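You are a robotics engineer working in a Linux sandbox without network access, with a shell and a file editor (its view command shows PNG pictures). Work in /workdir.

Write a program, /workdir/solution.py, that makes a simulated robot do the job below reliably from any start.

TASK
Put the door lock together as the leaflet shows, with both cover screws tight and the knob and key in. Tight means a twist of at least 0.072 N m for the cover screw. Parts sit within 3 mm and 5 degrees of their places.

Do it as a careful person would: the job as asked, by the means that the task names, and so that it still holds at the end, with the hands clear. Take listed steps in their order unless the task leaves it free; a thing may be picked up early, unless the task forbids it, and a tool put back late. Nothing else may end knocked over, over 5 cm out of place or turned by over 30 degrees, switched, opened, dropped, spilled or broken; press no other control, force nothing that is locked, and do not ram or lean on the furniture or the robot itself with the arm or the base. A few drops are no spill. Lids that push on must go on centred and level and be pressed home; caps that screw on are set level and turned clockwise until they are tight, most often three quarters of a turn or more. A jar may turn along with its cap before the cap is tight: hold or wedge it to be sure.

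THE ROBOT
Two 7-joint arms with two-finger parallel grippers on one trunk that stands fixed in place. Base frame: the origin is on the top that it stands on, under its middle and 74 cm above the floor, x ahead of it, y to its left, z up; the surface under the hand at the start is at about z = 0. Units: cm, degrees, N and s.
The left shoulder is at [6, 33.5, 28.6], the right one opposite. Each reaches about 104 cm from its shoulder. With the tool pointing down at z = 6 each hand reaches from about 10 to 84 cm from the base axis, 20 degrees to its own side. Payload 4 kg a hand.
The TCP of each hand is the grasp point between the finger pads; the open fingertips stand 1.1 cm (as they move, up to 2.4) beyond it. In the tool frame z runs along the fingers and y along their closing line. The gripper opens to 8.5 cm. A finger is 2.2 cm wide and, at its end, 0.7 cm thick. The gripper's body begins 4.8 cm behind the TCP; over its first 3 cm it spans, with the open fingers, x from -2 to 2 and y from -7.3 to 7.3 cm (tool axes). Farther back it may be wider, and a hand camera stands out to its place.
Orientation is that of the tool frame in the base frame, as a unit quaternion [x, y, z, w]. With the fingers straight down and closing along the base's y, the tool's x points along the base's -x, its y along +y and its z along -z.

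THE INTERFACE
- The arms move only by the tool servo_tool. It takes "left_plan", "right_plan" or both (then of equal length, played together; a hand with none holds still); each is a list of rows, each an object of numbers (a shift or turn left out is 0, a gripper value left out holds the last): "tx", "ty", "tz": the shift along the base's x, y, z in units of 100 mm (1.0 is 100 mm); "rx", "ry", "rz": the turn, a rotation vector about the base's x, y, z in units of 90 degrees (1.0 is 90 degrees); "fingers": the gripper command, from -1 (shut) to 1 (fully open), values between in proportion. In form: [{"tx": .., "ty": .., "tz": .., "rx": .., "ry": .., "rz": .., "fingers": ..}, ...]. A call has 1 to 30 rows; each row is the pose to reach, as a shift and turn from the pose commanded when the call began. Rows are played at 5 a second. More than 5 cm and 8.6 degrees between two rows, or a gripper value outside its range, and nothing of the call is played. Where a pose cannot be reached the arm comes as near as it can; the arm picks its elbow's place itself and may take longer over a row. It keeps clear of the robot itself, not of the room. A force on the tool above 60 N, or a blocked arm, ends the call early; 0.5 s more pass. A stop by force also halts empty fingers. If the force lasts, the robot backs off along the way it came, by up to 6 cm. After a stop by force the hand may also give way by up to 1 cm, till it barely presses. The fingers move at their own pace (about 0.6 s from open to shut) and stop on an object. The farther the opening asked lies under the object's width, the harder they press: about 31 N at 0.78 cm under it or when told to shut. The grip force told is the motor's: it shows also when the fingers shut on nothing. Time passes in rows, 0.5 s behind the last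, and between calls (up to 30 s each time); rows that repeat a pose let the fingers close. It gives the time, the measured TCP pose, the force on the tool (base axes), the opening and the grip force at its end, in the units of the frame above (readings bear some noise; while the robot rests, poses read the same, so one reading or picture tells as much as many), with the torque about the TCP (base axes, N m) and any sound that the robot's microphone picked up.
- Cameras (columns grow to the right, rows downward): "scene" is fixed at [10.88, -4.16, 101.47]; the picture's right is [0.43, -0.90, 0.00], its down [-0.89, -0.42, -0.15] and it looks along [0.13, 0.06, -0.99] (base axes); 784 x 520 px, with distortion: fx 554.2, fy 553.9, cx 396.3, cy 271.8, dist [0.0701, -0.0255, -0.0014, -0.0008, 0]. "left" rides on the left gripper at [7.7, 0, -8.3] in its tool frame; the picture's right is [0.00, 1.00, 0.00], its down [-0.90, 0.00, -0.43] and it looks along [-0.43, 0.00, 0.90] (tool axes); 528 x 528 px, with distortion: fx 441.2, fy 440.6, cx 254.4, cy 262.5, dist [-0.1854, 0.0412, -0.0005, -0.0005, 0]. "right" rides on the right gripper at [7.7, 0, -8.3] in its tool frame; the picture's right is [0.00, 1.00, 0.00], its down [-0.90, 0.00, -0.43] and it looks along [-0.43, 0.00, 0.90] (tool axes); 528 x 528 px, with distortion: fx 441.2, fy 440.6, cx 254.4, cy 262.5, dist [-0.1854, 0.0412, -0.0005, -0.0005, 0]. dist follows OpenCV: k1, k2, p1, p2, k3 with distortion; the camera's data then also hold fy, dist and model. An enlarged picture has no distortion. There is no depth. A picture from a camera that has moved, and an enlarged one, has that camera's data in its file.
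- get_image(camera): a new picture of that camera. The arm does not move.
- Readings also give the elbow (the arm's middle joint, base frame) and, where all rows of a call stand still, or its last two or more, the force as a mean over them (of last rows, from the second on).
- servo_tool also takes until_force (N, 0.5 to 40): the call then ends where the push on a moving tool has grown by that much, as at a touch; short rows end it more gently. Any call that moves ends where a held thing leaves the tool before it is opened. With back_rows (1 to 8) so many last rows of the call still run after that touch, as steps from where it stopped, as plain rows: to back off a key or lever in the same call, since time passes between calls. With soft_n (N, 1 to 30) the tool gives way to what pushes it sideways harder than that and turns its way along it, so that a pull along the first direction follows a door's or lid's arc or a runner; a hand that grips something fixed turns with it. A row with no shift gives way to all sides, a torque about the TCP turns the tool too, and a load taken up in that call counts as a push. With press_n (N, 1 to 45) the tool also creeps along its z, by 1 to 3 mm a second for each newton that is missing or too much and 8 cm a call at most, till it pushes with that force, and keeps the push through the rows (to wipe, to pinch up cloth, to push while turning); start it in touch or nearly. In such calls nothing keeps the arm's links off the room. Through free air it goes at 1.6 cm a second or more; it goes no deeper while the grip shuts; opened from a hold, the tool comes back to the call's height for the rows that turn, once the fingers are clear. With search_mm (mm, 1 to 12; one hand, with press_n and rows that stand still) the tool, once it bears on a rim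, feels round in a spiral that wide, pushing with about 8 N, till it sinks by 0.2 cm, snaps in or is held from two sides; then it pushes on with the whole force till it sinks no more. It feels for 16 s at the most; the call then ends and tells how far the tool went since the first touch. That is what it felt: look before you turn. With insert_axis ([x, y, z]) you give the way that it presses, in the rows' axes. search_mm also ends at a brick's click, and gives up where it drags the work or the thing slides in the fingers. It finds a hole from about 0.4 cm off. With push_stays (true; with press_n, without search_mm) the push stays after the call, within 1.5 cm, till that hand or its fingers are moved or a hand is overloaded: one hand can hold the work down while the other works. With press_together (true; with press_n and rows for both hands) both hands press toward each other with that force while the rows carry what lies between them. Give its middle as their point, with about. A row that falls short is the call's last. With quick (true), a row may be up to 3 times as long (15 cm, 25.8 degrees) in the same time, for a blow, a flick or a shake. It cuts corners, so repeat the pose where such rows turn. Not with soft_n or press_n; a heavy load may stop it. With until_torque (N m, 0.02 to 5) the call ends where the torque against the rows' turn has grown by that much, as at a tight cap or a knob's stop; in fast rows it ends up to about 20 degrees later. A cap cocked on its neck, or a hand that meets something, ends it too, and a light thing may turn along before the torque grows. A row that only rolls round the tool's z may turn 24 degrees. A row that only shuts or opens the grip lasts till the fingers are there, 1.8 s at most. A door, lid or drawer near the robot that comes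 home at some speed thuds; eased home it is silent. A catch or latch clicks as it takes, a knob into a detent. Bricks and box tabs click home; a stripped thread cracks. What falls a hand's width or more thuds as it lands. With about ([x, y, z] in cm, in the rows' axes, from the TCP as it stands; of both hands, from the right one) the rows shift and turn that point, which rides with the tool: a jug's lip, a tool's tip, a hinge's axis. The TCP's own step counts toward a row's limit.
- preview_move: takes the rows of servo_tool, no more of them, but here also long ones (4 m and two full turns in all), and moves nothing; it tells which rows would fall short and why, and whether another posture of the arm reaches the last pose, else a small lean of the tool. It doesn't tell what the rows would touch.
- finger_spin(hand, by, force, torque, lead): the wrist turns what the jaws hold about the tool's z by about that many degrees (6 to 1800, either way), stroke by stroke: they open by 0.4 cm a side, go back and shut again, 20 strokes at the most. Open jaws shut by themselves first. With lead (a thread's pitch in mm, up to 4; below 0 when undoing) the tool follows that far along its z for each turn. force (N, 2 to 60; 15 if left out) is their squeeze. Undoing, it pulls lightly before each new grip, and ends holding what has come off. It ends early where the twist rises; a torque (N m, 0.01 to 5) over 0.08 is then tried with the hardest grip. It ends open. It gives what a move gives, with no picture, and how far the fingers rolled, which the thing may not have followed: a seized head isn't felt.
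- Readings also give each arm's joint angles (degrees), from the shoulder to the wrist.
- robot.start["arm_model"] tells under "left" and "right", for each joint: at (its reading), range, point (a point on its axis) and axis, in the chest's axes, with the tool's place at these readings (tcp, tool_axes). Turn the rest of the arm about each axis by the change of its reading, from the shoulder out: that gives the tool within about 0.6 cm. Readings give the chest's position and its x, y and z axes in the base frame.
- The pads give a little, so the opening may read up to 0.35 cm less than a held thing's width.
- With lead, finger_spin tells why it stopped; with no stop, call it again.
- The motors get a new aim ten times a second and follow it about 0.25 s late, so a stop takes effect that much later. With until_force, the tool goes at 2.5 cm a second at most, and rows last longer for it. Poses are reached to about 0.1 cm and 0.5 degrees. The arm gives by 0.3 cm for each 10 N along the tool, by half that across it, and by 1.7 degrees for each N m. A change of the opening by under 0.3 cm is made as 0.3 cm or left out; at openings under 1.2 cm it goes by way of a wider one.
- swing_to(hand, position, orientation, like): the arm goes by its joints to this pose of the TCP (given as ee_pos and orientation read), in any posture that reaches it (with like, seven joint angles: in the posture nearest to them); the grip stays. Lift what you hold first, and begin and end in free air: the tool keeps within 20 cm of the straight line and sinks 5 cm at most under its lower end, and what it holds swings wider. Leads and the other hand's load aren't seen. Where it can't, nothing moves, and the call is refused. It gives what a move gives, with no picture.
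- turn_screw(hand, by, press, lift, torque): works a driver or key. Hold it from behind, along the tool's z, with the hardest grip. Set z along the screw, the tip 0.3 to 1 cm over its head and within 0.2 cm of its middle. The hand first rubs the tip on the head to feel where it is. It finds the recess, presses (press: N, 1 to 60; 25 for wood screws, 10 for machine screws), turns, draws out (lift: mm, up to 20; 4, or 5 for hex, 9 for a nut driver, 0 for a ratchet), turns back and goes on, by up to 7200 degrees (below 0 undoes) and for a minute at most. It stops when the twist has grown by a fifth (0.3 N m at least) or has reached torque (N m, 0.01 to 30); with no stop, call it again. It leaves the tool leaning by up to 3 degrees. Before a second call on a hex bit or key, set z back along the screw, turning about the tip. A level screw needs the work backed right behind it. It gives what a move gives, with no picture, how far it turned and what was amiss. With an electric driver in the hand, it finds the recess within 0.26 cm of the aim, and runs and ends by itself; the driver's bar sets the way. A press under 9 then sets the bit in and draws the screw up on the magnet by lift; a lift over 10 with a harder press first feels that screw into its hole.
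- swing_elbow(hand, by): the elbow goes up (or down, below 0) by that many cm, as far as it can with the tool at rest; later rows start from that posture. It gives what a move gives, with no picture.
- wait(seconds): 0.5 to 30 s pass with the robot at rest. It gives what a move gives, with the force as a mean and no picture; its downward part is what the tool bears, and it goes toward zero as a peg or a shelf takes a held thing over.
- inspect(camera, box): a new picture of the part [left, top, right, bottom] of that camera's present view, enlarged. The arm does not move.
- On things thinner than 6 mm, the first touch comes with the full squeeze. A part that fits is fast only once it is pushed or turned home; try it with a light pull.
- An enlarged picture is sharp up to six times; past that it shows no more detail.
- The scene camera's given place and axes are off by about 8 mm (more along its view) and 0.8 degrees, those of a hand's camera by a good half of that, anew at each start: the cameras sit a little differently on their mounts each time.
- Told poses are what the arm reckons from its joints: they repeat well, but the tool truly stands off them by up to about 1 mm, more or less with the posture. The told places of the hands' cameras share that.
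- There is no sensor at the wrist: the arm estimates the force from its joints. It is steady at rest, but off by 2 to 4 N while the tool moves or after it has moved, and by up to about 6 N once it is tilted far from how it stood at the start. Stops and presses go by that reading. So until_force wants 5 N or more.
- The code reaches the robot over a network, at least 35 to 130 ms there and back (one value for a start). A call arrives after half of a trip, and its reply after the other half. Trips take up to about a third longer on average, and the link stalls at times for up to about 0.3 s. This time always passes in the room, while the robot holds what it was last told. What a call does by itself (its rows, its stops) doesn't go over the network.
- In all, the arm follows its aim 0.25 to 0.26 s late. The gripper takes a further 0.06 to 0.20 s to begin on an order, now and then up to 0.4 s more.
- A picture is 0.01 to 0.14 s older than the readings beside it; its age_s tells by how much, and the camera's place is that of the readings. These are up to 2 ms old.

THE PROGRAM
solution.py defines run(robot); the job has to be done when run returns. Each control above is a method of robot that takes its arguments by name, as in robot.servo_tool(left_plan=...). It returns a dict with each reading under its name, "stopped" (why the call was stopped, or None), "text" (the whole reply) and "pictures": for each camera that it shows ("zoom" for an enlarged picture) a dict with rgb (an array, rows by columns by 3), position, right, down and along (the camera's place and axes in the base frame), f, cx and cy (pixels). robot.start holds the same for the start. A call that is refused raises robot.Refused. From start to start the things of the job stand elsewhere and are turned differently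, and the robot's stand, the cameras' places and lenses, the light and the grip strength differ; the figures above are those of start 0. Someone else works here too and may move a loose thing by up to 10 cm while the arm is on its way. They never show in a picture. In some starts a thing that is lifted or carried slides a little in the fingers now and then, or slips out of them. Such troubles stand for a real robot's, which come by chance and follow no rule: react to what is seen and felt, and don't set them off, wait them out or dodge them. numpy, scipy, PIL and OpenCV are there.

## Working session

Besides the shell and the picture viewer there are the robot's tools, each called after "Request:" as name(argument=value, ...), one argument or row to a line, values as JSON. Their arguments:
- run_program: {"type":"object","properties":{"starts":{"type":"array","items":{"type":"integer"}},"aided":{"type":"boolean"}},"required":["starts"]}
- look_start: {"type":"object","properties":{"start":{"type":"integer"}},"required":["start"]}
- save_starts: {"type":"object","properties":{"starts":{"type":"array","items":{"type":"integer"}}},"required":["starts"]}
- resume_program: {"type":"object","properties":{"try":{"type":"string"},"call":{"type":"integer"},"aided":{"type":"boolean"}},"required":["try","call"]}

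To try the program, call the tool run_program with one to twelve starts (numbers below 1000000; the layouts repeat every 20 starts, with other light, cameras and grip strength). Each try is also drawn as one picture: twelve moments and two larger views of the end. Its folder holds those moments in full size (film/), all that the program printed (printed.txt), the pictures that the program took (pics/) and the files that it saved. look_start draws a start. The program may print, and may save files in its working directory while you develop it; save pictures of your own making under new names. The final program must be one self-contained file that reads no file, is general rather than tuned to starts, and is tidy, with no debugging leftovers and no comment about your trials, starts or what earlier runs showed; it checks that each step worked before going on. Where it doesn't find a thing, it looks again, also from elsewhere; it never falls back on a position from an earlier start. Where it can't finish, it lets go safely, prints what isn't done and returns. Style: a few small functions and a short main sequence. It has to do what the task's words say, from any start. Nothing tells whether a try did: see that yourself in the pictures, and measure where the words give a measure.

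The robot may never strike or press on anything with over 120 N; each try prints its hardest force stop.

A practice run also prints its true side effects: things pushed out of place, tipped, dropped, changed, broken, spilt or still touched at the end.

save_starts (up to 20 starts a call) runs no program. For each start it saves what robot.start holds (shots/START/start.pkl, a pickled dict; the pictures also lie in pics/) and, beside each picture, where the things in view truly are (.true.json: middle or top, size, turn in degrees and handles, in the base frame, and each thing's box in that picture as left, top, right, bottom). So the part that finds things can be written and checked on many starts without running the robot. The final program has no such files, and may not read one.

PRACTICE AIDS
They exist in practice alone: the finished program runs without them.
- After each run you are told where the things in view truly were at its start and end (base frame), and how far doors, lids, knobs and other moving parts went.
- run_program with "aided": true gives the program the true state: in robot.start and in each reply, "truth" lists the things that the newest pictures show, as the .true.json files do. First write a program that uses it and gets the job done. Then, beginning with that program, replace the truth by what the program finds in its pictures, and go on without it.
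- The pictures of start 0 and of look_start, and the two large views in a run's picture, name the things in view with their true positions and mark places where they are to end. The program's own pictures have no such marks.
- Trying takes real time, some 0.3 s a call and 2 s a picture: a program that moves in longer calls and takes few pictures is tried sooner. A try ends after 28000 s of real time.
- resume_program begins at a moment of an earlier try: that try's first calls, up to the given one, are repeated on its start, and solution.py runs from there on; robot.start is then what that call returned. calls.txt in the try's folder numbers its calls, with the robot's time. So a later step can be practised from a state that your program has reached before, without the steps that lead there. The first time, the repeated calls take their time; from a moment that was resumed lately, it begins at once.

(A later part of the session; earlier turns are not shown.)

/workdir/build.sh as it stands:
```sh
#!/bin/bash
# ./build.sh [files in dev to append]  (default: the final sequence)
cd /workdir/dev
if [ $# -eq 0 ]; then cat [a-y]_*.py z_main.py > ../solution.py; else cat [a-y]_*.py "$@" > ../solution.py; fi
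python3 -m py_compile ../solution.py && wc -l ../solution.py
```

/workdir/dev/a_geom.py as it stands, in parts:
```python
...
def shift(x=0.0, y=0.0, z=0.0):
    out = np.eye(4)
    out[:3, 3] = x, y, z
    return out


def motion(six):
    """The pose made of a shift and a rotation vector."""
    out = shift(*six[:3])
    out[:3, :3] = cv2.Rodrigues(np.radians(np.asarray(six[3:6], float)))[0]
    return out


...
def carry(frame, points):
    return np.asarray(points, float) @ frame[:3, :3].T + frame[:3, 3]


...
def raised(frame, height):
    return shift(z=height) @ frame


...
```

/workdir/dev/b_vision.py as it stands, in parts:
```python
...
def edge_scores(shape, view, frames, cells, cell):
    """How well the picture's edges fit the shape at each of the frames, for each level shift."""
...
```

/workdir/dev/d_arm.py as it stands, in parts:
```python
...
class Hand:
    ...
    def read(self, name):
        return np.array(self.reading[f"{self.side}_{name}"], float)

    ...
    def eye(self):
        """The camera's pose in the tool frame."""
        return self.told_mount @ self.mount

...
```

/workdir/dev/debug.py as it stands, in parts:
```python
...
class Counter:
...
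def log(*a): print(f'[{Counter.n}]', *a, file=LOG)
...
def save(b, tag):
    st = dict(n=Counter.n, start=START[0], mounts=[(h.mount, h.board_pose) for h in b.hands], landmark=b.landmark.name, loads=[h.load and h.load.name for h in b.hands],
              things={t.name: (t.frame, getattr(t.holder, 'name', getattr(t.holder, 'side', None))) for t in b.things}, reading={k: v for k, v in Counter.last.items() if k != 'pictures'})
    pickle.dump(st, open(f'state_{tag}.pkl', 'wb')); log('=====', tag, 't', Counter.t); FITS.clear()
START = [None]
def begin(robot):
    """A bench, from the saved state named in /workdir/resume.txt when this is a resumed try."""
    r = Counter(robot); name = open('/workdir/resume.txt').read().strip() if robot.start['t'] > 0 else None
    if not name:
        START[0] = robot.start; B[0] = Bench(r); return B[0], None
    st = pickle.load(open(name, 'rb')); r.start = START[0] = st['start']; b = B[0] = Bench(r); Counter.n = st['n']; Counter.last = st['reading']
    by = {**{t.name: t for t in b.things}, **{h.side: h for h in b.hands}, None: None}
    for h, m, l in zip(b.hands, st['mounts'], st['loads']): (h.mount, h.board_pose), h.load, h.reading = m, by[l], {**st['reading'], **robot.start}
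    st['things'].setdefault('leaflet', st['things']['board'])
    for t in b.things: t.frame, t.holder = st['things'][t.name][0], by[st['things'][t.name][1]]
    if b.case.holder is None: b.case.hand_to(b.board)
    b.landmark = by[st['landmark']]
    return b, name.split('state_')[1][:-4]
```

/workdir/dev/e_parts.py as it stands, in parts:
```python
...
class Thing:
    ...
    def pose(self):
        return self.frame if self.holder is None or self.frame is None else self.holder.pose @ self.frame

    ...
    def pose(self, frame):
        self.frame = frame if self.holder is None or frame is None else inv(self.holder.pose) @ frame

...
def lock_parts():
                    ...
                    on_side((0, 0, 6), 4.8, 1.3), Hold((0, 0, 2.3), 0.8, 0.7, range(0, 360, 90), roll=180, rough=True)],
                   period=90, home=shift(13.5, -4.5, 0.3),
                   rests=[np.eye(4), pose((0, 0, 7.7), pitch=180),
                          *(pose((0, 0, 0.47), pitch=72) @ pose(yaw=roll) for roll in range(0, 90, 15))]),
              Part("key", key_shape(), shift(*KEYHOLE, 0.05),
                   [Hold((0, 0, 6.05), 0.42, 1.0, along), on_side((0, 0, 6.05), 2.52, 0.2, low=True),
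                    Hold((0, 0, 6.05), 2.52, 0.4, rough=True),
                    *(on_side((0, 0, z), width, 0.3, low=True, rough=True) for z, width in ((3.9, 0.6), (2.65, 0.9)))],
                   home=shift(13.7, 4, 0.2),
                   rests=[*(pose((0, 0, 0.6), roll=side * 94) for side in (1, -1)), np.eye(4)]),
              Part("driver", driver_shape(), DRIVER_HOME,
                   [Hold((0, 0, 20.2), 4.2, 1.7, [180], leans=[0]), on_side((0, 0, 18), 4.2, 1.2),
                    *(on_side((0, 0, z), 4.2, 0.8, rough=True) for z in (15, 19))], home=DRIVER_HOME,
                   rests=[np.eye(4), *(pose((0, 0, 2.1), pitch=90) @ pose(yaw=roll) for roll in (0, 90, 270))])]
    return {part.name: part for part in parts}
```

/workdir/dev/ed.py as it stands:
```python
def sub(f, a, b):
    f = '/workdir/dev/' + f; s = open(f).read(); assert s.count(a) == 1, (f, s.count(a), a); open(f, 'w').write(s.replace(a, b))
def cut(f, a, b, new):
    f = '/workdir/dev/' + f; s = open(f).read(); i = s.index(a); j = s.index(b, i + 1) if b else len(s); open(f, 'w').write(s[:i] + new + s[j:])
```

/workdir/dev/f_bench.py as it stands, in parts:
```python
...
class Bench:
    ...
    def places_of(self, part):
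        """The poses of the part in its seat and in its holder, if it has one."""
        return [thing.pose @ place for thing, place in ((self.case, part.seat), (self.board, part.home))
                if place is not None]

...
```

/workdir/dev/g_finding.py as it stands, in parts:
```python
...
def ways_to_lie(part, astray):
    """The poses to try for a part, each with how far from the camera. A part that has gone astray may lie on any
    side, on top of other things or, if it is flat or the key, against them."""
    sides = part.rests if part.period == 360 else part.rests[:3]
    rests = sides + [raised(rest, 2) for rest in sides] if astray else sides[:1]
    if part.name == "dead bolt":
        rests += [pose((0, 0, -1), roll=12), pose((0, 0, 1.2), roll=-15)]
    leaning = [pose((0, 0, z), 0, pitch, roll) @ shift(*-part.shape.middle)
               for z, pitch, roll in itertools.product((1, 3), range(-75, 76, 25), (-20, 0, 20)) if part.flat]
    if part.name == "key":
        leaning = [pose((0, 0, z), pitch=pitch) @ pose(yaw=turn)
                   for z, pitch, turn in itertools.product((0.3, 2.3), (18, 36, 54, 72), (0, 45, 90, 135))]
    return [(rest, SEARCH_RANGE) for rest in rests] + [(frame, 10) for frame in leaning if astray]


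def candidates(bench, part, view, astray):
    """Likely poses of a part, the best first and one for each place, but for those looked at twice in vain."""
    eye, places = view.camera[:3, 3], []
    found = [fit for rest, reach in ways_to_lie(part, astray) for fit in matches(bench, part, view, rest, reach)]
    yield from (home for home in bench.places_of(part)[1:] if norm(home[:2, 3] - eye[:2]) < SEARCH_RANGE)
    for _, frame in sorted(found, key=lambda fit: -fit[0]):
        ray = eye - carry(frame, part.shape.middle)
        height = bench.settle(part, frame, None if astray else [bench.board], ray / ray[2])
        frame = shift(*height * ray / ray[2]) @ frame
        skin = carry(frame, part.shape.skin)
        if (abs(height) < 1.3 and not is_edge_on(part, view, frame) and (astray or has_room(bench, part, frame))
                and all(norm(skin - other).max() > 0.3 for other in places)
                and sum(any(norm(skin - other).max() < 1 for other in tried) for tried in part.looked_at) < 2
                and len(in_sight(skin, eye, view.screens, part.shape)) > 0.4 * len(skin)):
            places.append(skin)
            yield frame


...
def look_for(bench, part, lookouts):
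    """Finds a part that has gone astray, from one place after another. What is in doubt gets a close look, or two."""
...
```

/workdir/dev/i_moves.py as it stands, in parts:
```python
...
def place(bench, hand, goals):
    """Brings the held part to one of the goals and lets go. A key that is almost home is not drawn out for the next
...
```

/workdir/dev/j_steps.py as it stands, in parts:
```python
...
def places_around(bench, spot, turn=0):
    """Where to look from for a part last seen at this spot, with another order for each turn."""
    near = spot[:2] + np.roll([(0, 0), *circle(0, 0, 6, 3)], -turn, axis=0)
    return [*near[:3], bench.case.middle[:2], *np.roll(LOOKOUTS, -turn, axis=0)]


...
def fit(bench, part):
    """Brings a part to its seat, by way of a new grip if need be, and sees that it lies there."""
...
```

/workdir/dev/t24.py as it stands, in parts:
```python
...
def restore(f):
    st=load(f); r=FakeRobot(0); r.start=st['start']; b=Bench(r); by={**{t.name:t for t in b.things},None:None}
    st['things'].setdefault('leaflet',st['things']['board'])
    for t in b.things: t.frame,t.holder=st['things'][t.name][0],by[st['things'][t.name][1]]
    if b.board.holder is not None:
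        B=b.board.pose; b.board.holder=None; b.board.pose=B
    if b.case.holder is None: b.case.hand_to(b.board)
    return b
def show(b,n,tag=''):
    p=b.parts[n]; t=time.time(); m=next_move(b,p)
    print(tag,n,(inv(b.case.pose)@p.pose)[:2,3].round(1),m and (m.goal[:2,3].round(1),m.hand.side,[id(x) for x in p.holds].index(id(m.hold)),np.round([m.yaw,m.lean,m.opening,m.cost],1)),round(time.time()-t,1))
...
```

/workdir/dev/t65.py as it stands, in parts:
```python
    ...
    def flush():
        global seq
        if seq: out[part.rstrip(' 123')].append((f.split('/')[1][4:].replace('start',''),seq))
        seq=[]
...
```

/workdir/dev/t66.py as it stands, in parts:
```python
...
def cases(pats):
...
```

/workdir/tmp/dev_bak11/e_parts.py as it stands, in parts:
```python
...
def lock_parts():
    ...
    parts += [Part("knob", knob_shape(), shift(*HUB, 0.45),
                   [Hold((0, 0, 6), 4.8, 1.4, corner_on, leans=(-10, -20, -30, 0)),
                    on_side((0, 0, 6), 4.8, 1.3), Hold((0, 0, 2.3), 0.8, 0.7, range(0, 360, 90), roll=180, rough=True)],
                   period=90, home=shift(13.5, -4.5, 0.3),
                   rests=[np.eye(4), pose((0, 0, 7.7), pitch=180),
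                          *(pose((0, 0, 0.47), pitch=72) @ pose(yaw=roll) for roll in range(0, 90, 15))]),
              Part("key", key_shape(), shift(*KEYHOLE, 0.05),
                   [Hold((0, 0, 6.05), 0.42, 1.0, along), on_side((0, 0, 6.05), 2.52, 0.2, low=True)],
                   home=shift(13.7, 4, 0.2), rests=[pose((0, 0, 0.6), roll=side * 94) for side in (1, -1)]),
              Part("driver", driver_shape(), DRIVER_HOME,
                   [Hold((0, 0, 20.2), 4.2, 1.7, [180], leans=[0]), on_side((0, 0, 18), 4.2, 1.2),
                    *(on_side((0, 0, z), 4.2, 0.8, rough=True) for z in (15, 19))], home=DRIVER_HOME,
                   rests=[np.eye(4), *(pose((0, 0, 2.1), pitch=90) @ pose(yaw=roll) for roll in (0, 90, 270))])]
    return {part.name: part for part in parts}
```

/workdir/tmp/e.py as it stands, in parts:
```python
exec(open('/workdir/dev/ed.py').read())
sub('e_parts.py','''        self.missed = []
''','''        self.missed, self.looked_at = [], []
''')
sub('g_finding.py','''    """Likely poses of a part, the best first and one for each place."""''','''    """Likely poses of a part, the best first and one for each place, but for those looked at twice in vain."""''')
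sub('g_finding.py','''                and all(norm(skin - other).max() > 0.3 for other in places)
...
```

View /workdir/tmp/m.png

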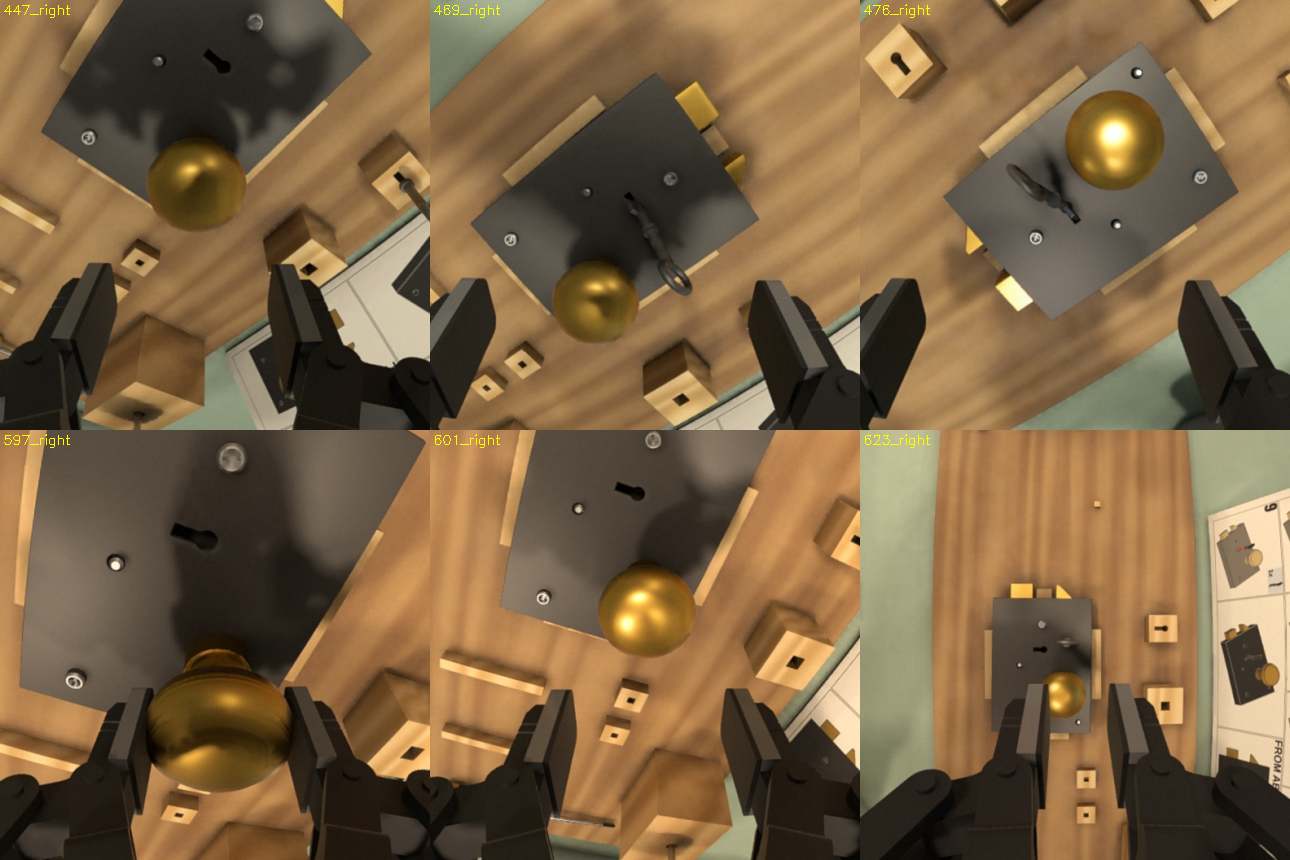

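```bash
cd /workdir; cat > /tmp/e3.py <<'E'
exec(open('/workdir/dev/ed.py').read())
sub('e_parts.py','''home=shift(13.7, 4, 0.2),
                   rests=[*(pose((0, 0, 0.6), roll=side * 94) for side in (1, -1)), np.eye(4)]),''','''home=shift(13.7, 4, 0.2), rests=[pose((0, 0, 0.6), roll=side * 94) for side in (1, -1)]),''')
sub('g_finding.py','''itertools.product((0.3, 2.3), (18, 36, 54, 72), (0, 45, 90, 135))]''','''itertools.product((0.3, 2.3), (45, 60, 75), (0, 60, 90, 120))]''')
sub('g_finding.py','''def candidates(bench, part, view, astray):''','''def caught_in(view, key, place):
    """The best match for a key that leans with its tip caught in the mouth of the hole of this place. There are so
    few such poses that a weak match counts for more."""
    frames = [raised(place, 2) @ pose(yaw=way, pitch=tilt) @ pose(yaw=turn - way)
              for tilt, way, turn in itertools.product(range(3, 50, 7), range(0, 360, 15), (-40, 0, 40, 90))]
    scores = edge_scores(key.shape, view, frames, 2, 0.12).max(axis=(1, 2))
    return 3 * scores.max(), frames[scores.argmax()]


def candidates(bench, part, view, astray):''')
sub('g_finding.py','''    yield from (home for home in bench.places_of(part)[1:]''','''    found += [caught_in(view, part, place) for place in bench.places_of(part) if astray and part.name == "key"]
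    yield from (home for home in bench.places_of(part)[1:]''')
E
cd dev && python3 /tmp/e3.py; cd ..; ./build.sh; (timeout 200 python3 dev/t84.py runs/062_start101 knob key 469_right 476_right 482_right 488_right 498_right) 2>&1 | grep -A4 _right
```

```text
2063 ../solution.py
469_right [-4.  5. 24.] 8.4 s
    [13.6  4.2  0.2] mid [13.6  4.2  3.8] tilt 0
    [0.1 1.9 2.7] mid [1.5 2.3 6. ] tilt 24
    [13.   4.2  2.8] mid [11.6  4.6  6.1] tilt 24
    [-5.7 -4.5  1.2] mid [-6.1 -1.9  3.8] tilt 45
--
476_right [ 5. -2. 24.] 7.5 s
    [13.6  4.2  0.2] mid [13.6  4.2  3.8] tilt 0
    [0.4 1.7 2.7] mid [2.3 1.7 5.8] tilt 31
    [13.3  4.   2.8] mid [12.4  3.5  6.2] tilt 17
    [6.1 6.4 0.8] mid [6.3 2.9 1.7] tilt 75
--
482_right [ 4.  6. 24.] 7.6 s
    [13.6  4.2  0.2] mid [13.6  4.2  3.8] tilt 0
    [13.3  4.3  2.8] mid [12.3  4.5  6.2] tilt 17
    [0.4 1.9 2.7] mid [1.8 2.3 6. ] tilt 24
    [11.6 -0.2  1.7] mid [11.4 -2.7  4.3] tilt 45
--
488_right [ 0.  2. 42.] 8.3 s
    [13.6  4.2  0.2] mid [13.6  4.2  3.8] tilt 0
    [13.4  4.2  2.7] mid [12.8  4.   6.3] tilt 10
    [0.3 1.8 2.6] mid [1.3 2.1 6.1] tilt 17
    [5.4 5.5 2.8] mid [5.5 2.9 5.3] tilt 45
--
498_right [ 6.  2. 42.] 9.0 s
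    [13.6  4.2  0.2] mid [13.6  4.2  3.8] tilt 0
    [13.5  4.2  2.7] mid [12.9  4.   6.3] tilt 10
    [0.4 1.8 2.7] mid [2.6 1.8 5.6] tilt 38
    [6.2 5.6 0.2] mid [6.2 3.1 2.8] tilt 45
```

```bash
cd /workdir; cat > dev/t85.py <<'E'
exec(open('/workdir/dev/t24.py').read().split("if __name__=='__main__':\n    b=restore")[0])
for run,state,name,six in [('062_start103','lever3','follower',(3.12,5.28,1.3,-58.6,-69.2,-22.3)),('062_start108','lever3','follower',(2.24,-4.2,1.35,89.9,-4,-3.9)),
     ('062_start106','knob','key',(11.34,3.85,0.69,-43,-105.2,98.1)),('062_start101','knob','key',(0.3,1.8,1.9,0,30,0)),('062_start104','tightening','knob',(4.55,19.01,7.44,-19.1,177.9,0.7))]:
    b=restore(f'runs/{run}/state_{state}.pkl'); b.parts[name].pose=b.case.pose@motion(six); show(b,name,run); sys.stdout.flush()
E
timeout 300 python3 dev/t85.py; grep -E 'PLAN foll' runs/056_start86/log.txt | tail -3
```

```text
062_start103 follower [3.1 5.3] (array([-6., 14.]), 'right', 3, array([150.5,  57. ,   2.2,   7.3])) 11.2
062_start108 follower [ 2.2 -4.2] (array([-7.2, 23. ]), 'right', 5, array([110.1,   0. ,   2.7,   5.6])) 20.9
062_start106 key [11.3  3.8] (array([ 4.6, 16.5]), 'left', 4, array([44.5,  0. ,  2.5,  3.7])) 1.8
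062_start101 key [0.3 1.8] (array([0.3, 1.8]), 'right', 0, array([178.6,   0. ,   1.3,   1.3])) 0.7
062_start104 knob [ 4.5 19. ] (array([ 2. , 13.9]), 'left', 1, array([27. ,  0. ,  6.4,  3. ])) 12.6
[298] PLAN follower 3.51 5.90 0.42 | 0.0 -0.0 89.2 -> [ 2.4 -2.7] right hold 0 [209.  -30.    2.4   2.6]
[349] PLAN follower 3.52 5.90 0.40 | 0.0 -0.0 93.1 -> [ 2.4 -2.7] right hold 0 [232.9 -20.    2.2   4.8]
[359] PLAN follower 3.29 6.00 0.34 | 7.8 0.4 6.8 -> [ 2.4 -2.7] left hold 0 [26.6 30.   2.7  2.5]
```

```bash
cd /workdir; cat > dev/exp20.py <<'E'
"""dev only: resume after a drop; cases.txt lines: run, state, call, part, x, y"""
def run(robot):
    for line in open('/workdir/cases.txt'):
        run_, state, call, name, x, y = line.strip().split(',')
        t = float(open(f'/workdir/runs/{run_}/calls.txt').readlines()[int(call) - 1].split()[1])
        if abs(t - robot.start['t']) < 0.3: break
    else: raise SystemExit(f"no case for {robot.start['t']}")
    open('resume_here.txt', 'w').write(f'/workdir/runs/{run_}/state_{state}.pkl')
    b, done = begin(robot, 'resume_here.txt')
    part = b.parts[name]; part.frame = None
    Counter.n = int(call)
    try:
        look_for(b, part, places_around(b, carry(b.case.pose, (float(x), float(y), 0))))
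        fit(b, part); save(b, name.replace(' ', '')); print('done')
    except (Unfinished, Dropped) as e:
        print('unfinished', repr(e)); log('unfinished', 'x', repr(e))
E
python3 - <<'E'
s=open('/workdir/dev/debug.py').read()
s=s.replace("def begin(robot):","def begin(robot, source='/workdir/resume.txt'):").replace("open('/workdir/resume.txt').read().strip() if","open(source).read().strip() if")
open('/workdir/dev/debug.py','w').write(s)
E
cat > cases.txt <<'E'
062_start101,knob,421,key,0.3,1.8
062_start106,knob,476,key,10.8,4
062_start104,tightening,576,knob,0,14
062_start103,lever3,181,follower,3.9,4.5
062_start108,lever3,196,follower,2.4,-2.7
E
for x in 106:476 104:576 103:181 108:196; do s=${x%:*}; c=${x#*:}; sed -n "$((c-3)),$((c+1))p" runs/062_start$s/calls.txt | tr '\n' ';'; echo; done; ./build.sh debug.py exp20.py
```

```text
473 774.5 s servo_tool;474 775.5 s servo_tool;475 776.8 s servo_tool;476 777.9 s servo_tool;477 779.7 s servo_tool;
573 898.3 s servo_tool;574 899.2 s servo_tool;575 900.2 s servo_tool;576 901.3 s servo_tool;577 903.1 s servo_tool;
178 262.0 s servo_tool;179 263.0 s servo_tool;180 264.0 s servo_tool;181 265.1 s servo_tool;182 265.2 s preview_move;
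193 285.7 s servo_tool;194 286.6 s servo_tool;195 287.5 s servo_tool;196 288.7 s servo_tool;197 288.8 s preview_move;
2156 ../solution.py
```

Request:
resume_program(
  try="062_start108",
  call=196,
)

```text
start 108: the program ran to its end; ended at 593 s after 112 calls; force stops 0; side effects: none; picture: runs/063_start108/film.png
truly, at the start (base frame, cm): dead bolt middle [10.4, 0.8, 0.9], turned 125.0 degrees; lock lever middle [21.0, 26.2, 2.0], turned -90.0 degrees; lock lever middle [27.2, 26.2, 2.0], turned -90.0 degrees; lock lever middle [33.4, 26.2, 2.0], turned -90.0 degrees; latch follower middle [30.3, 14.3, 2.2], turned -153.0 degrees; spring latch middle [42.9, 24.4, 1.9], turned -70.0 degrees; lock cover middle [23.0, -26.0, 2.9], turned -90.0 degrees; door knob middle [41.6, 7.0, 4.8], turned -87.0 degrees; door key middle [42.7, -2.5, 4.8], turned -90.0 degrees; cover screw middle [38.2, -16.0, 1.3], turned 28.0 degrees; cover screw middle [32.1, -30.0, 1.3], turned -44.0 degrees; electric cross screwdriver middle [41.9, -31.5, 16.9], turned -90.0 degrees; way bar (green end pushed in: it drives in; red: o middle [41.4, -31.5, 11.8], slid to 0.5 (shut -0.5, open 0.5); tool block middle [42.0, -31.5, 4.5], turned -90.0 degrees; lock leaflet middle [58.7, -6.5, 13.3], turned -90.0 degrees; lock work board middle [31.5, -6.5, 2.3], turned -90.0 degrees
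truly, at the end (base frame, cm): dead bolt middle [26.5, -2.4, 2.3], turned -90.0 degrees; lock lever middle [26.5, -4.9, 2.6], turned -90.0 degrees; lock lever middle [26.5, -4.9, 2.3], turned -90.0 degrees; lock lever middle [26.5, -4.9, 2.0], turned -90.0 degrees; latch follower middle [31.3, -9.2, 2.3], turned -90.0 degrees; spring latch middle [42.9, 24.4, 1.9], turned -70.0 degrees; lock cover middle [23.0, -26.0, 2.9], turned -90.0 degrees; door knob middle [41.6, 7.0, 4.8], turned -87.0 degrees; door key middle [42.7, -2.5, 4.8], turned -90.0 degrees; cover screw middle [38.2, -16.0, 1.3], turned 28.0 degrees; cover screw middle [32.1, -30.0, 1.3], turned -44.0 degrees; lock case middle [28.9, -6.5, 2.5], turned -90.0 degrees; lock work board middle [31.5, -6.5, 2.3], turned -90.0 degrees; way bar (green end pushed in: it drives in; red: o middle [41.4, -31.5, 11.8], slid to 0.5 (shut -0.5, open 0.5); tool block middle [42.0, -31.5, 4.5], turned -90.0 degrees; electric cross screwdriver middle [41.9, -31.5, 16.9], turned -90.0 degrees
truly, parts that move: way bar (green end pushed in: it drives in; red: o slides from -5 (shut) to 5 (open) mm: 5 at the start, 5 to 5 on the way, 5 at the end
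done
```

Request:
resume_program(
  try="062_start103",
  call=181,
)

```text
start 103: the program ran to its end; ended at 985 s after 161 calls; force stops 0; side effects: none; picture: runs/064_start103/film.png
truly, at the start (base frame, cm): dead bolt middle [16.0, -9.1, 0.9], turned -104.0 degrees; lock lever middle [26.0, 26.2, 2.0], turned -90.0 degrees; lock lever middle [32.2, 26.2, 2.0], turned -90.0 degrees; lock lever middle [38.4, 26.2, 2.0], turned -90.0 degrees; latch follower middle [36.7, 16.6, 2.2], turned -86.0 degrees; spring latch middle [45.1, 15.0, 1.9], turned -64.0 degrees; lock cover middle [28.0, -26.0, 2.9], turned -90.0 degrees; door knob middle [44.8, -14.9, 4.8], turned -108.0 degrees; door key middle [47.7, -2.5, 4.8], turned -90.0 degrees; cover screw middle [42.5, -20.5, 1.3], turned 40.0 degrees; cover screw middle [50.4, -18.1, 1.3], turned 30.0 degrees; electric cross screwdriver middle [46.9, -31.5, 16.9], turned -90.0 degrees; way bar (green end pushed in: it drives in; red: o middle [46.4, -31.5, 11.8], slid to 0.5 (shut -0.5, open 0.5); tool block middle [47.0, -31.5, 4.5], turned -90.0 degrees; lock leaflet middle [63.7, -6.5, 13.3], turned -90.0 degrees; lock work board middle [36.5, -6.5, 2.3], turned -90.0 degrees
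truly, at the end (base frame, cm): dead bolt middle [31.5, -2.4, 2.3], turned -90.0 degrees; lock lever middle [31.6, -4.9, 2.6], turned -90.0 degrees; lock lever middle [31.6, -4.9, 2.3], turned -90.0 degrees; lock lever middle [31.5, -4.9, 2.0], turned -90.0 degrees; latch follower middle [35.0, 16.6, 1.9], turned 23.0 degrees; spring latch middle [45.1, 15.0, 1.9], turned -64.0 degrees; lock cover middle [28.0, -26.0, 2.9], turned -90.0 degrees; door knob middle [44.8, -14.9, 4.8], turned -108.0 degrees; door key middle [47.7, -2.5, 4.8], turned -90.0 degrees; cover screw middle [42.5, -20.5, 1.3], turned 40.0 degrees; cover screw middle [50.4, -18.1, 1.3], turned 30.0 degrees; lock work board middle [36.5, -6.5, 2.3], turned -90.0 degrees; lock case middle [34.0, -6.5, 2.5], turned -89.0 degrees; lock leaflet middle [63.7, -6.5, 13.3], turned -90.0 degrees
truly, parts that move: way bar (green end pushed in: it drives in; red: o slides from -5 (shut) to 5 (open) mm: 5 at the start, 5 to 5 on the way, 5 at the end; electric cross screwdriver shaft turns from 0 (shut) to 360 (open) degrees: -0 at the start, -0 to -0 on the way, -0 at the end
unfinished Unfinished('the follower could not be picked up')
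```

Request:
resume_program(
  try="062_start101",
  call=421,
)

```text
start 101: the program ran to its end; ended at 820 s after 93 calls; force stops 0; side effects: none; picture: runs/065_start101/film.png
truly, at the start (base frame, cm): dead bolt middle [10.8, 6.6, 1.3], turned -140.0 degrees; lock lever middle [21.0, 26.2, 2.0], turned -90.0 degrees; lock lever middle [27.2, 26.2, 2.0], turned -90.0 degrees; lock lever middle [33.4, 26.2, 2.0], turned -90.0 degrees; latch follower middle [39.1, 15.2, 2.2], turned -91.0 degrees; spring latch middle [42.4, 26.9, 1.9], turned 130.0 degrees; lock cover middle [23.0, -26.0, 2.9], turned -90.0 degrees; door knob middle [42.5, -11.0, 5.1], turned -90.0 degrees; door key middle [42.7, -2.5, 4.8], turned -90.0 degrees; cover screw middle [44.0, -20.7, 1.3], turned -30.0 degrees; cover screw middle [34.6, 5.0, 1.3], turned -85.0 degrees; electric cross screwdriver middle [41.9, -31.5, 16.9], turned -90.0 degrees; way bar (green end pushed in: it drives in; red: o middle [41.4, -31.5, 11.8], slid to 0.5 (shut -0.5, open 0.5); lock case middle [29.0, -6.5, 2.5], turned -90.0 degrees; lock leaflet middle [58.7, -6.5, 13.3], turned -90.0 degrees; lock work board middle [31.5, -6.5, 2.3], turned -90.0 degrees
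truly, at the end (base frame, cm): dead bolt middle [26.6, -2.3, 2.3], turned -91.0 degrees; lock lever middle [26.6, -4.8, 2.6], turned -92.0 degrees; lock lever middle [26.6, -4.8, 2.3], turned -91.0 degrees; lock lever middle [26.6, -4.8, 2.0], turned -91.0 degrees; latch follower middle [31.3, -9.2, 2.3], turned -91.0 degrees; spring latch middle [31.5, -4.2, 2.3], turned -91.0 degrees; lock cover middle [29.1, -6.4, 4.0], turned -91.0 degrees; door knob middle [31.3, -9.2, 5.2], turned -91.0 degrees; door key middle [29.4, -4.7, 4.7], turned -91.0 degrees; cover screw middle [25.9, -12.2, 2.8], turned -151.0 degrees; cover screw middle [29.1, -2.0, 2.8], turned 123.0 degrees; lock case middle [29.0, -6.5, 2.5], turned -91.0 degrees; lock work board middle [31.5, -6.5, 2.3], turned -90.0 degrees; lock leaflet middle [58.7, -6.5, 13.3], turned -90.0 degrees; shutter work board middle [20.6, 4.0, -11.9], turned -90.0 degrees; tool block middle [42.0, -31.5, 4.5], turned -90.0 degrees
truly, parts that move: way bar (green end pushed in: it drives in; red: o slides from -5 (shut) to 5 (open) mm: 5 at the start, 5 to 5 on the way, 5 at the end; electric cross screwdriver shaft turns from 0 (shut) to 360 (open) degrees: -0 at the start, -4664.7 to 0.1 on the way, -4664.7 at the end
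done
```

```bash
cd /workdir; for r in $(ls -d runs/06[3-9]*); do echo == $r; grep -v -E ' reg |creep|travel' $r/log.txt | grep -v 'NO$' | cut -c1-150 | head -40; done
```

```text
== runs/063_start108
[202] examine follower r 0.56 (8: 0.58) 0.52 2.03 -6.70 1.31 | -82.2 -46.8 -53.4 0.71
[203] examine follower r 0.55 (8: 0.73) 0.61 2.26 -4.21 1.34 | 89.9 -4.2 -4.2 0.87
[203] PLAN follower 2.26 -4.21 1.34 | 89.9 -4.2 -4.2 -> [-7.2 23. ] right hold 5 [109.8   0.    2.7   5.6]
[207] examine follower r 0.74 (8: 0.74) 0.49 2.22 -4.01 1.37 | 90.0 -3.0 -3.0 0.57
[209] examine follower r 0.78 (8: 0.78) 0.50 2.20 -3.99 1.40 | 90.0 -2.7 -2.6 0.63
[212] shut 1.8 37.3
[212] pick True w [3.04, 1.8]
[215]   STOP servo_tool stopped in row 8 (right hand): the force on the tool changed by as much as was asked; the 
[217] PLAN follower -7.17 23.02 0.94 | 69.2 69.3 69.3 -> [ 2. 14.] right hold 1 [ 0.2 57.   3.4  2.9]
[222] examine follower r 0.27 (8: 0.88) 0.58 -6.52 22.91 0.97 | 56.5 86.2 86.2 0.79
[222] pick False w [3.04, 3.43]
[222] PLAN follower -6.52 22.91 0.97 | 56.5 86.2 86.2 -> [-6. 14.] right hold 5 [358.7  57.    3.4   3.6]
[225] examine follower r 0.91 (8: 0.91) 0.57 -6.56 22.90 0.97 | 56.6 86.0 86.0 0.76
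[227] examine follower r 0.87 (8: 0.87) 0.59 -6.57 22.93 0.95 | 56.7 86.0 86.0 0.74
[230] shut 0.0 30.8
[232] pick False w [3.04, 3.4]
[232] PLAN follower -6.57 22.93 0.95 | 56.7 86.0 86.0 -> [ 2. 14.] right hold 3 [358.3  50.    3.4   5.2]
[235] examine follower r 0.88 (8: 0.89) 0.53 -7.71 22.67 0.98 | 52.9 90.2 90.2 0.77
[235] pick False w [3.04, 3.4]
[235] PLAN follower -7.71 22.67 0.98 | 52.9 90.2 90.2 -> [ 2. 14.] right hold 3 [364.3  50.    3.4   5.2]
[238] examine follower r 0.93 (8: 0.93) 0.53 -7.69 22.68 0.98 | 52.7 90.3 90.3 0.81
[240] examine follower r 0.90 (8: 0.90) 0.59 -7.71 22.68 0.99 | 52.6 90.5 90.5 0.80
[243] shut 0.0 30.7
[245] pick False w [3.04, 3.4]
[245] PLAN follower -7.71 22.68 0.99 | 52.6 90.5 90.5 -> [ 2. 14.] right hold 3 [364.8  50.    3.4   7.1]
[248] examine follower r 0.36 (8: 0.86) 0.52 -8.00 22.08 0.95 | 37.6 104.3 104.3 0.76
[248] pick False w [3.04, 3.4]
[248] PLAN follower -8.00 22.08 0.95 | 37.6 104.3 104.3 -> [-7.2 14. ] right hold 1 [230.4   0.    3.4   5.1]
[253] examine follower r 0.89 (8: 0.90) 0.60 -8.02 22.01 0.95 | 36.8 104.9 104.9 0.83
[255] examine follower r 0.89 (8: 0.89) 0.50 -8.03 22.04 1.05 | 36.8 105.0 104.9 0.80
[258] shut 2.4 37.5
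[258] pick True w [3.04, 2.4]
[261]   STOP servo_tool stopped in row 8 (right hand): the force on the tool changed by as much as was asked; the 
[263] PLAN follower -7.16 14.01 0.94 | 69.3 69.2 69.2 -> [ 2. 14.] right hold 1 [ 0.  57.   3.4  3.6]
[268] examine follower r 0.89 (8: 0.89) 0.58 -7.15 14.08 1.02 | 69.4 69.0 69.0 0.72
[270] examine follower r 0.88 (8: 0.88) 0.63 -7.14 14.06 1.04 | 69.5 68.9 68.9 0.84
[273] shut 1.8 37.5
[273] pick True w [3.04, 1.8]
[276]   STOP servo_tool stopped in row 8 (right hand): the force on the tool changed by as much as was asked; the 
[278] PLAN follower 1.90 14.09 -0.00 | -0.0 -0.0 90.1 -> [ 2.4 -2.7] left hold 0 [110.2   0.    3.4   1. ]
== runs/064_start103
[185] examine follower r 0.59 (8: 0.81) 0.81 3.12 5.28 1.28 | -58.6 -69.2 -22.3 0.95
[185] PLAN follower 3.12 5.28 1.28 | -58.6 -69.2 -22.3 -> [-6. 14.] right hold 3 [150.5  57.    2.2   7.3]
[189] examine follower r 0.75 (8: 0.79) 0.79 3.10 5.34 1.30 | -58.9 -69.0 -22.7 0.88
[191] examine follower r 0.84 (8: 0.84) 0.83 3.07 5.34 1.28 | -58.9 -69.0 -22.7 0.93
[194] shut 1.4 32.4
[194] pick True w [2.67, 1.4]
[196]   STOP servo_tool stopped in row 3 (right hand): the held thing left the tool; the commanded pose is now the
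[196] DROPPED follower 2.99 5.36 6.24 | -59.1 -68.4 -23.1 w 0.0 None
[204] examine follower r 0.82 (8: 0.83) 0.83 2.70 4.80 1.33 | -52.9 -73.2 -15.4 0.94
[204] PLAN follower 2.70 4.80 1.33 | -52.9 -73.2 -15.4 -> NONE
[208] examine follower r 0.87 (8: 0.87) 0.84 2.70 4.79 1.33 | -53.0 -73.1 -15.5 0.96
[208] PLAN follower 2.70 4.79 1.33 | -53.0 -73.1 -15.5 -> NONE
[212] examine follower r 0.74 (8: 0.75) 0.75 2.71 4.82 1.30 | -55.1 -71.7 -18.1 0.88
[212] PLAN follower 2.71 4.82 1.30 | -55.1 -71.7 -18.1 -> [-6. 14.] right hold 3 [131.   50.    2.2   6.8]
[216] examine follower r 0.85 (8: 0.85) 0.84 2.68 4.87 1.31 | -53.1 -73.1 -15.6 0.93
[218] examine follower r 0.86 (8: 0.88) 0.88 2.66 4.86 1.31 | -53.1 -73.1 -15.7 0.96
[221] shut 1.0 33.2
[221] pick True w [2.67, 1.0]
[223]   STOP servo_tool stopped in row 3 (right hand): the held thing left the tool; the commanded pose is now the
[223] DROPPED follower 2.49 4.94 6.07 | -53.4 -72.7 -16.1 w 0.0 None
[231] examine follower r 0.33 (8: 0.89) 0.89 3.36 4.49 1.32 | -61.5 -67.1 -25.8 1.03
[231] PLAN follower 3.36 4.49 1.32 | -61.5 -67.1 -25.8 -> [ 0.1 23.8] right hold 5 [276.1 -20.    2.2   8.1]
[234] examine follower r 0.84 (8: 0.85) 0.85 3.34 4.49 1.31 | -61.6 -67.0 -26.0 0.95
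[236] examine follower r 0.88 (8: 0.92) 0.92 3.33 4.52 1.34 | -61.6 -67.0 -26.0 0.94
[238]   STOP servo_tool stopped in row 11 (right hand): the force on the tool changed by as much as was asked; the
[239]   STOP servo_tool stopped in row 3 (right hand): the force on the tool changed by as much as was asked; the 
[241] pick False w [2.67, 2.27]
[241] PLAN follower 3.33 4.52 1.34 | -61.6 -67.0 -26.0 -> [ 0.1 23.8] right hold 3 [300.9  20.    2.2   8.4]
[246] examine follower r 0.85 (8: 0.85) 0.63 3.44 4.53 1.33 | 30.0 -110.0 -110.1 0.89
[246] pick False w [2.67, 2.27]
[246] PLAN follower 3.44 4.53 1.33 | 30.0 -110.0 -110.1 -> [ 0.1 23.9] left hold 2 [275.5 -20.    2.2   8.4]
[254] examine follower l 0.62 (8: 0.77) 0.60 3.48 4.51 1.30 | -61.9 -66.7 -26.4 0.90
[254] pick False w [2.27, 2.27]
[254] PLAN follower 3.48 4.51 1.30 | -61.9 -66.7 -26.4 -> NONE
[263] examine follower r 0.58 (8: 0.86) 0.73 3.47 4.51 1.32 | 29.8 -110.1 -110.2 0.84
[263] PLAN follower 3.47 4.51 1.32 | 29.8 -110.1 -110.2 -> [ 0.1 23.9] left hold 2 [275.4 -20.    2.2   8.4]
[270] examine follower l 0.65 (8: 0.78) 0.59 3.49 4.52 1.31 | -61.9 -66.8 -26.3 0.91
[270] pick False w [2.27, 2.27]
[270] PLAN follower 3.49 4.52 1.31 | -61.9 -66.8 -26.3 -> NONE
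[279] examine follower r 0.68 (8: 0.74) 0.74 3.46 4.51 1.32 | -61.9 -66.7 -26.4 0.89
== runs/065_start101
[428] examine key r 0.54 (66: 0.74) 0.65 -0.06 1.80 2.01 | 0.6 33.9 1.2 0.69
[437] examine key r 0.63 (66: 0.66) 0.62 -0.03 1.79 2.15 | -0.8 33.2 1.8 0.65
[437] PLAN key -0.03 1.79 2.15 | -0.8 33.2 1.8 -> [0.3 1.8] left hold 0 [180.5  20.    2.    1.3]
[445] pick False w [1.98, 8.48]
[456] examine key r 0.64 (66: 0.75) 0.75 -0.07 1.78 1.70 | -1.5 34.1 -3.3 0.75
[456] PLAN key -0.07 1.78 1.70 | -1.5 34.1 -3.3 -> [0.3 1.8] right hold 0 [174.4   0.    1.3   1.7]
[460] examine key r 0.57 (66: 0.68) 0.67 -0.96 1.73 1.05 | -0.2 34.6 2.9 0.68
[462] examine key r 0.56 (66: 0.67) 0.44 -0.57 1.77 2.19 | 0.2 42.5 -0.4 0.67
[465] shut 0.61 27.2
[465] pick True w [1.98, 0.61]
[469] measure 0.68 (59: 0.73) 0.23 hand 0.09 -0.05 0.00 | 0.3 -0.7 -0.6  off 0.04 0.01 4.29 | 0.4 -0.7 -0.6 w 0.61
[472] measure 0.67 (59: 0.70) 0.22 hand -0.03 0.03 0.01 | 0.0 -0.3 -0.7  off 0.00 0.01 2.61 | 0.1 -0.4 -0.9 w 0.61
[474]   STOP servo_tool stopped in row 4 (right hand): the force on the tool changed by as much as was asked; the 
[476]   STOP servo_tool stopped in row 4 (right hand): the force on the tool changed by as much as was asked; the 
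[478]   STOP servo_tool stopped in row 4 (right hand): the force on the tool changed by as much as was asked; the 
[480]   STOP servo_tool stopped in row 3 (right hand): the force on the tool changed by as much as was asked; the 
[482]   STOP servo_tool stopped in row 3 (right hand): the force on the tool changed by as much as was asked; the 
[484]   STOP servo_tool stopped in row 3 (right hand): the force on the tool changed by as much as was asked; the 
[486]   STOP servo_tool stopped in row 3 (right hand): the force on the tool changed by as much as was asked; the 
[488]   STOP servo_tool stopped in row 4 (right hand): the force on the tool changed by as much as was asked; the 
[490]   STOP servo_tool stopped in row 3 (right hand): the force on the tool changed by as much as was asked; the 
[492]   STOP servo_tool stopped in row 3 (right hand): the force on the tool changed by as much as was asked; the 
[494] measure 0.77 (5: 0.84) 0.84 hand 0.12 -0.05 0.01 | -0.7 -1.6 -0.3  off 0.11 -0.08 2.30 | -0.7 -1.6 -0.3 w 0.61
[499] measure 0.75 (5: 0.91) 0.89 hand 0.50 -0.03 0.25 | 0.1 -8.2 1.7  off 0.48 0.03 4.38 | -0.0 -8.0 1.8 w 0.61
[503] measure 0.88 0.88 hand 0.03 0.03 -0.02 | 0.1 0.1 0.2  off 0.00 0.00 4.23 | 0.4 -0.2 0.3 w 0.61
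[506] measure 0.84 (5: 0.84) 0.84 hand -0.02 0.01 0.00 | -0.0 -0.1 -0.0  off 0.02 -0.05 2.67 | -0.3 -0.0 -0.2 w 0.61
[510] measure 0.76 (5: 0.84) 0.84 hand 0.00 0.01 0.01 | 0.0 -0.3 -0.0  off -0.04 -0.04 0.02 | -0.3 -0.2 -0.3 w 0.61
[514] examine key r 0.79 (3: 0.80) 0.00 0.22 1.77 0.05 | -0.0 0.0 -2.6 0.80
[514] ===== key t 819.6
```

```bash
cd /workdir; grep -v -E ' reg |creep|travel' runs/064_start103/log.txt | grep -v 'NO$' | cut -c1-135 | tail -n +41 | head -40
```

```text
[279] PLAN follower 3.46 4.51 1.32 | -61.9 -66.7 -26.4 -> [ 0.1 23.8] left hold 2 [275.3 -20.    2.2   8.2]
[286] examine follower l 0.86 (8: 0.86) 0.77 3.48 4.51 1.32 | -61.9 -66.8 -26.4 0.90
[288] examine follower l 0.83 (8: 0.84) 0.77 3.46 4.53 1.32 | -61.9 -66.8 -26.3 0.81
[290]   STOP servo_tool stopped in row 11 (left hand): the force on the tool changed by as much as was asked; the 
[291] shut 1.75 33.3
[291] pick True w [1.75, 2.27]
[295]   STOP servo_tool stopped in row 8 (left hand): the force on the tool changed by as much as was asked; the c
[297] PLAN follower 0.11 23.79 0.91 | 96.6 -68.9 116.9 -> [-6. 14.] right hold 1 [-44.8  57.    3.4   2.6]
[305] examine follower r 0.33 (8: 0.84) 0.72 0.46 24.17 0.93 | 88.7 18.0 18.0 0.91
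[305] pick False w [3.35, 3.4]
[305] PLAN follower 0.46 24.17 0.93 | 88.7 18.0 18.0 -> [-6. 14.] right hold 3 [-42.   57.    3.4   3.2]
[308] examine follower r 0.76 (8: 0.76) 0.69 0.47 24.14 0.90 | 88.7 18.1 18.0 0.87
[310] examine follower r 0.69 (8: 0.73) 0.54 0.45 24.18 0.90 | 76.1 -80.1 103.4 0.85
[310] pick False w [3.35, 3.4]
[310] PLAN follower 0.45 24.18 0.90 | 76.1 -80.1 103.4 -> [-6. 14.] right hold 3 [-41.9  50.    3.4   3.3]
[313] examine follower r 0.83 (8: 0.83) 0.74 0.45 24.17 0.91 | 88.7 18.0 18.0 0.95
[313] pick False w [3.35, 3.4]
[313] PLAN follower 0.45 24.17 0.91 | 88.7 18.0 18.0 -> [-6. 14.] right hold 3 [-42.1  57.    3.4   3.2]
[316] examine follower r 0.77 (8: 0.77) 0.67 0.46 24.14 0.91 | 88.7 18.1 18.0 0.89
[318] examine follower r 0.68 (8: 0.74) 0.55 0.43 24.17 0.89 | 76.1 -80.1 103.4 0.86
[318] pick False w [3.35, 3.4]
[318] PLAN follower 0.43 24.17 0.89 | 76.1 -80.1 103.4 -> [-6. 14.] right hold 3 [-41.9  50.    3.4   3.3]
[321] examine follower r 0.83 (8: 0.83) 0.76 0.47 24.17 0.92 | 88.7 18.0 18.0 0.94
[321] pick False w [3.35, 3.4]
[321] PLAN follower 0.47 24.17 0.92 | 88.7 18.0 18.0 -> [-6. 14.] right hold 3 [-42.   57.    3.4   3.2]
[324] examine follower r 0.74 (8: 0.74) 0.68 0.46 24.16 0.90 | 88.7 18.1 18.0 0.86
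[326] examine follower r 0.67 (8: 0.72) 0.53 0.46 24.16 0.89 | 76.1 -80.1 103.4 0.84
[326] pick False w [3.35, 3.4]
[326] PLAN follower 0.46 24.16 0.89 | 76.1 -80.1 103.4 -> [-6. 14.] right hold 3 [-41.9  50.    3.4   3.3]
[329] examine follower r 0.82 (8: 0.82) 0.75 0.46 24.14 0.92 | 88.7 18.0 18.0 0.94
[329] pick False w [3.35, 3.4]
[329] PLAN follower 0.46 24.14 0.92 | 88.7 18.0 18.0 -> [-6. 14.] right hold 3 [-42.1  57.    3.4   3.2]
[332] examine follower r 0.75 (8: 0.75) 0.67 0.48 24.16 0.92 | 88.7 18.0 18.0 0.86
[334] examine follower r 0.69 (8: 0.75) 0.56 0.44 24.17 0.89 | 76.1 -80.1 103.4 0.87
[334] pick False w [3.35, 3.4]
[334] PLAN follower 0.44 24.17 0.89 | 76.1 -80.1 103.4 -> [-6. 14.] right hold 3 [-41.9  50.    3.4   3.3]
[337] examine follower r 0.83 (8: 0.83) 0.74 0.46 24.16 0.92 | 88.7 18.0 17.9 0.94
[337] pick False w [3.35, 3.4]
[337] PLAN follower 0.46 24.16 0.92 | 88.7 18.0 17.9 -> [-6. 14.] right hold 3 [-42.1  57.    3.4   3.2]
[340] examine follower r 0.75 (8: 0.75) 0.68 0.49 24.16 0.91 | 88.7 18.1 18.0 0.85
```

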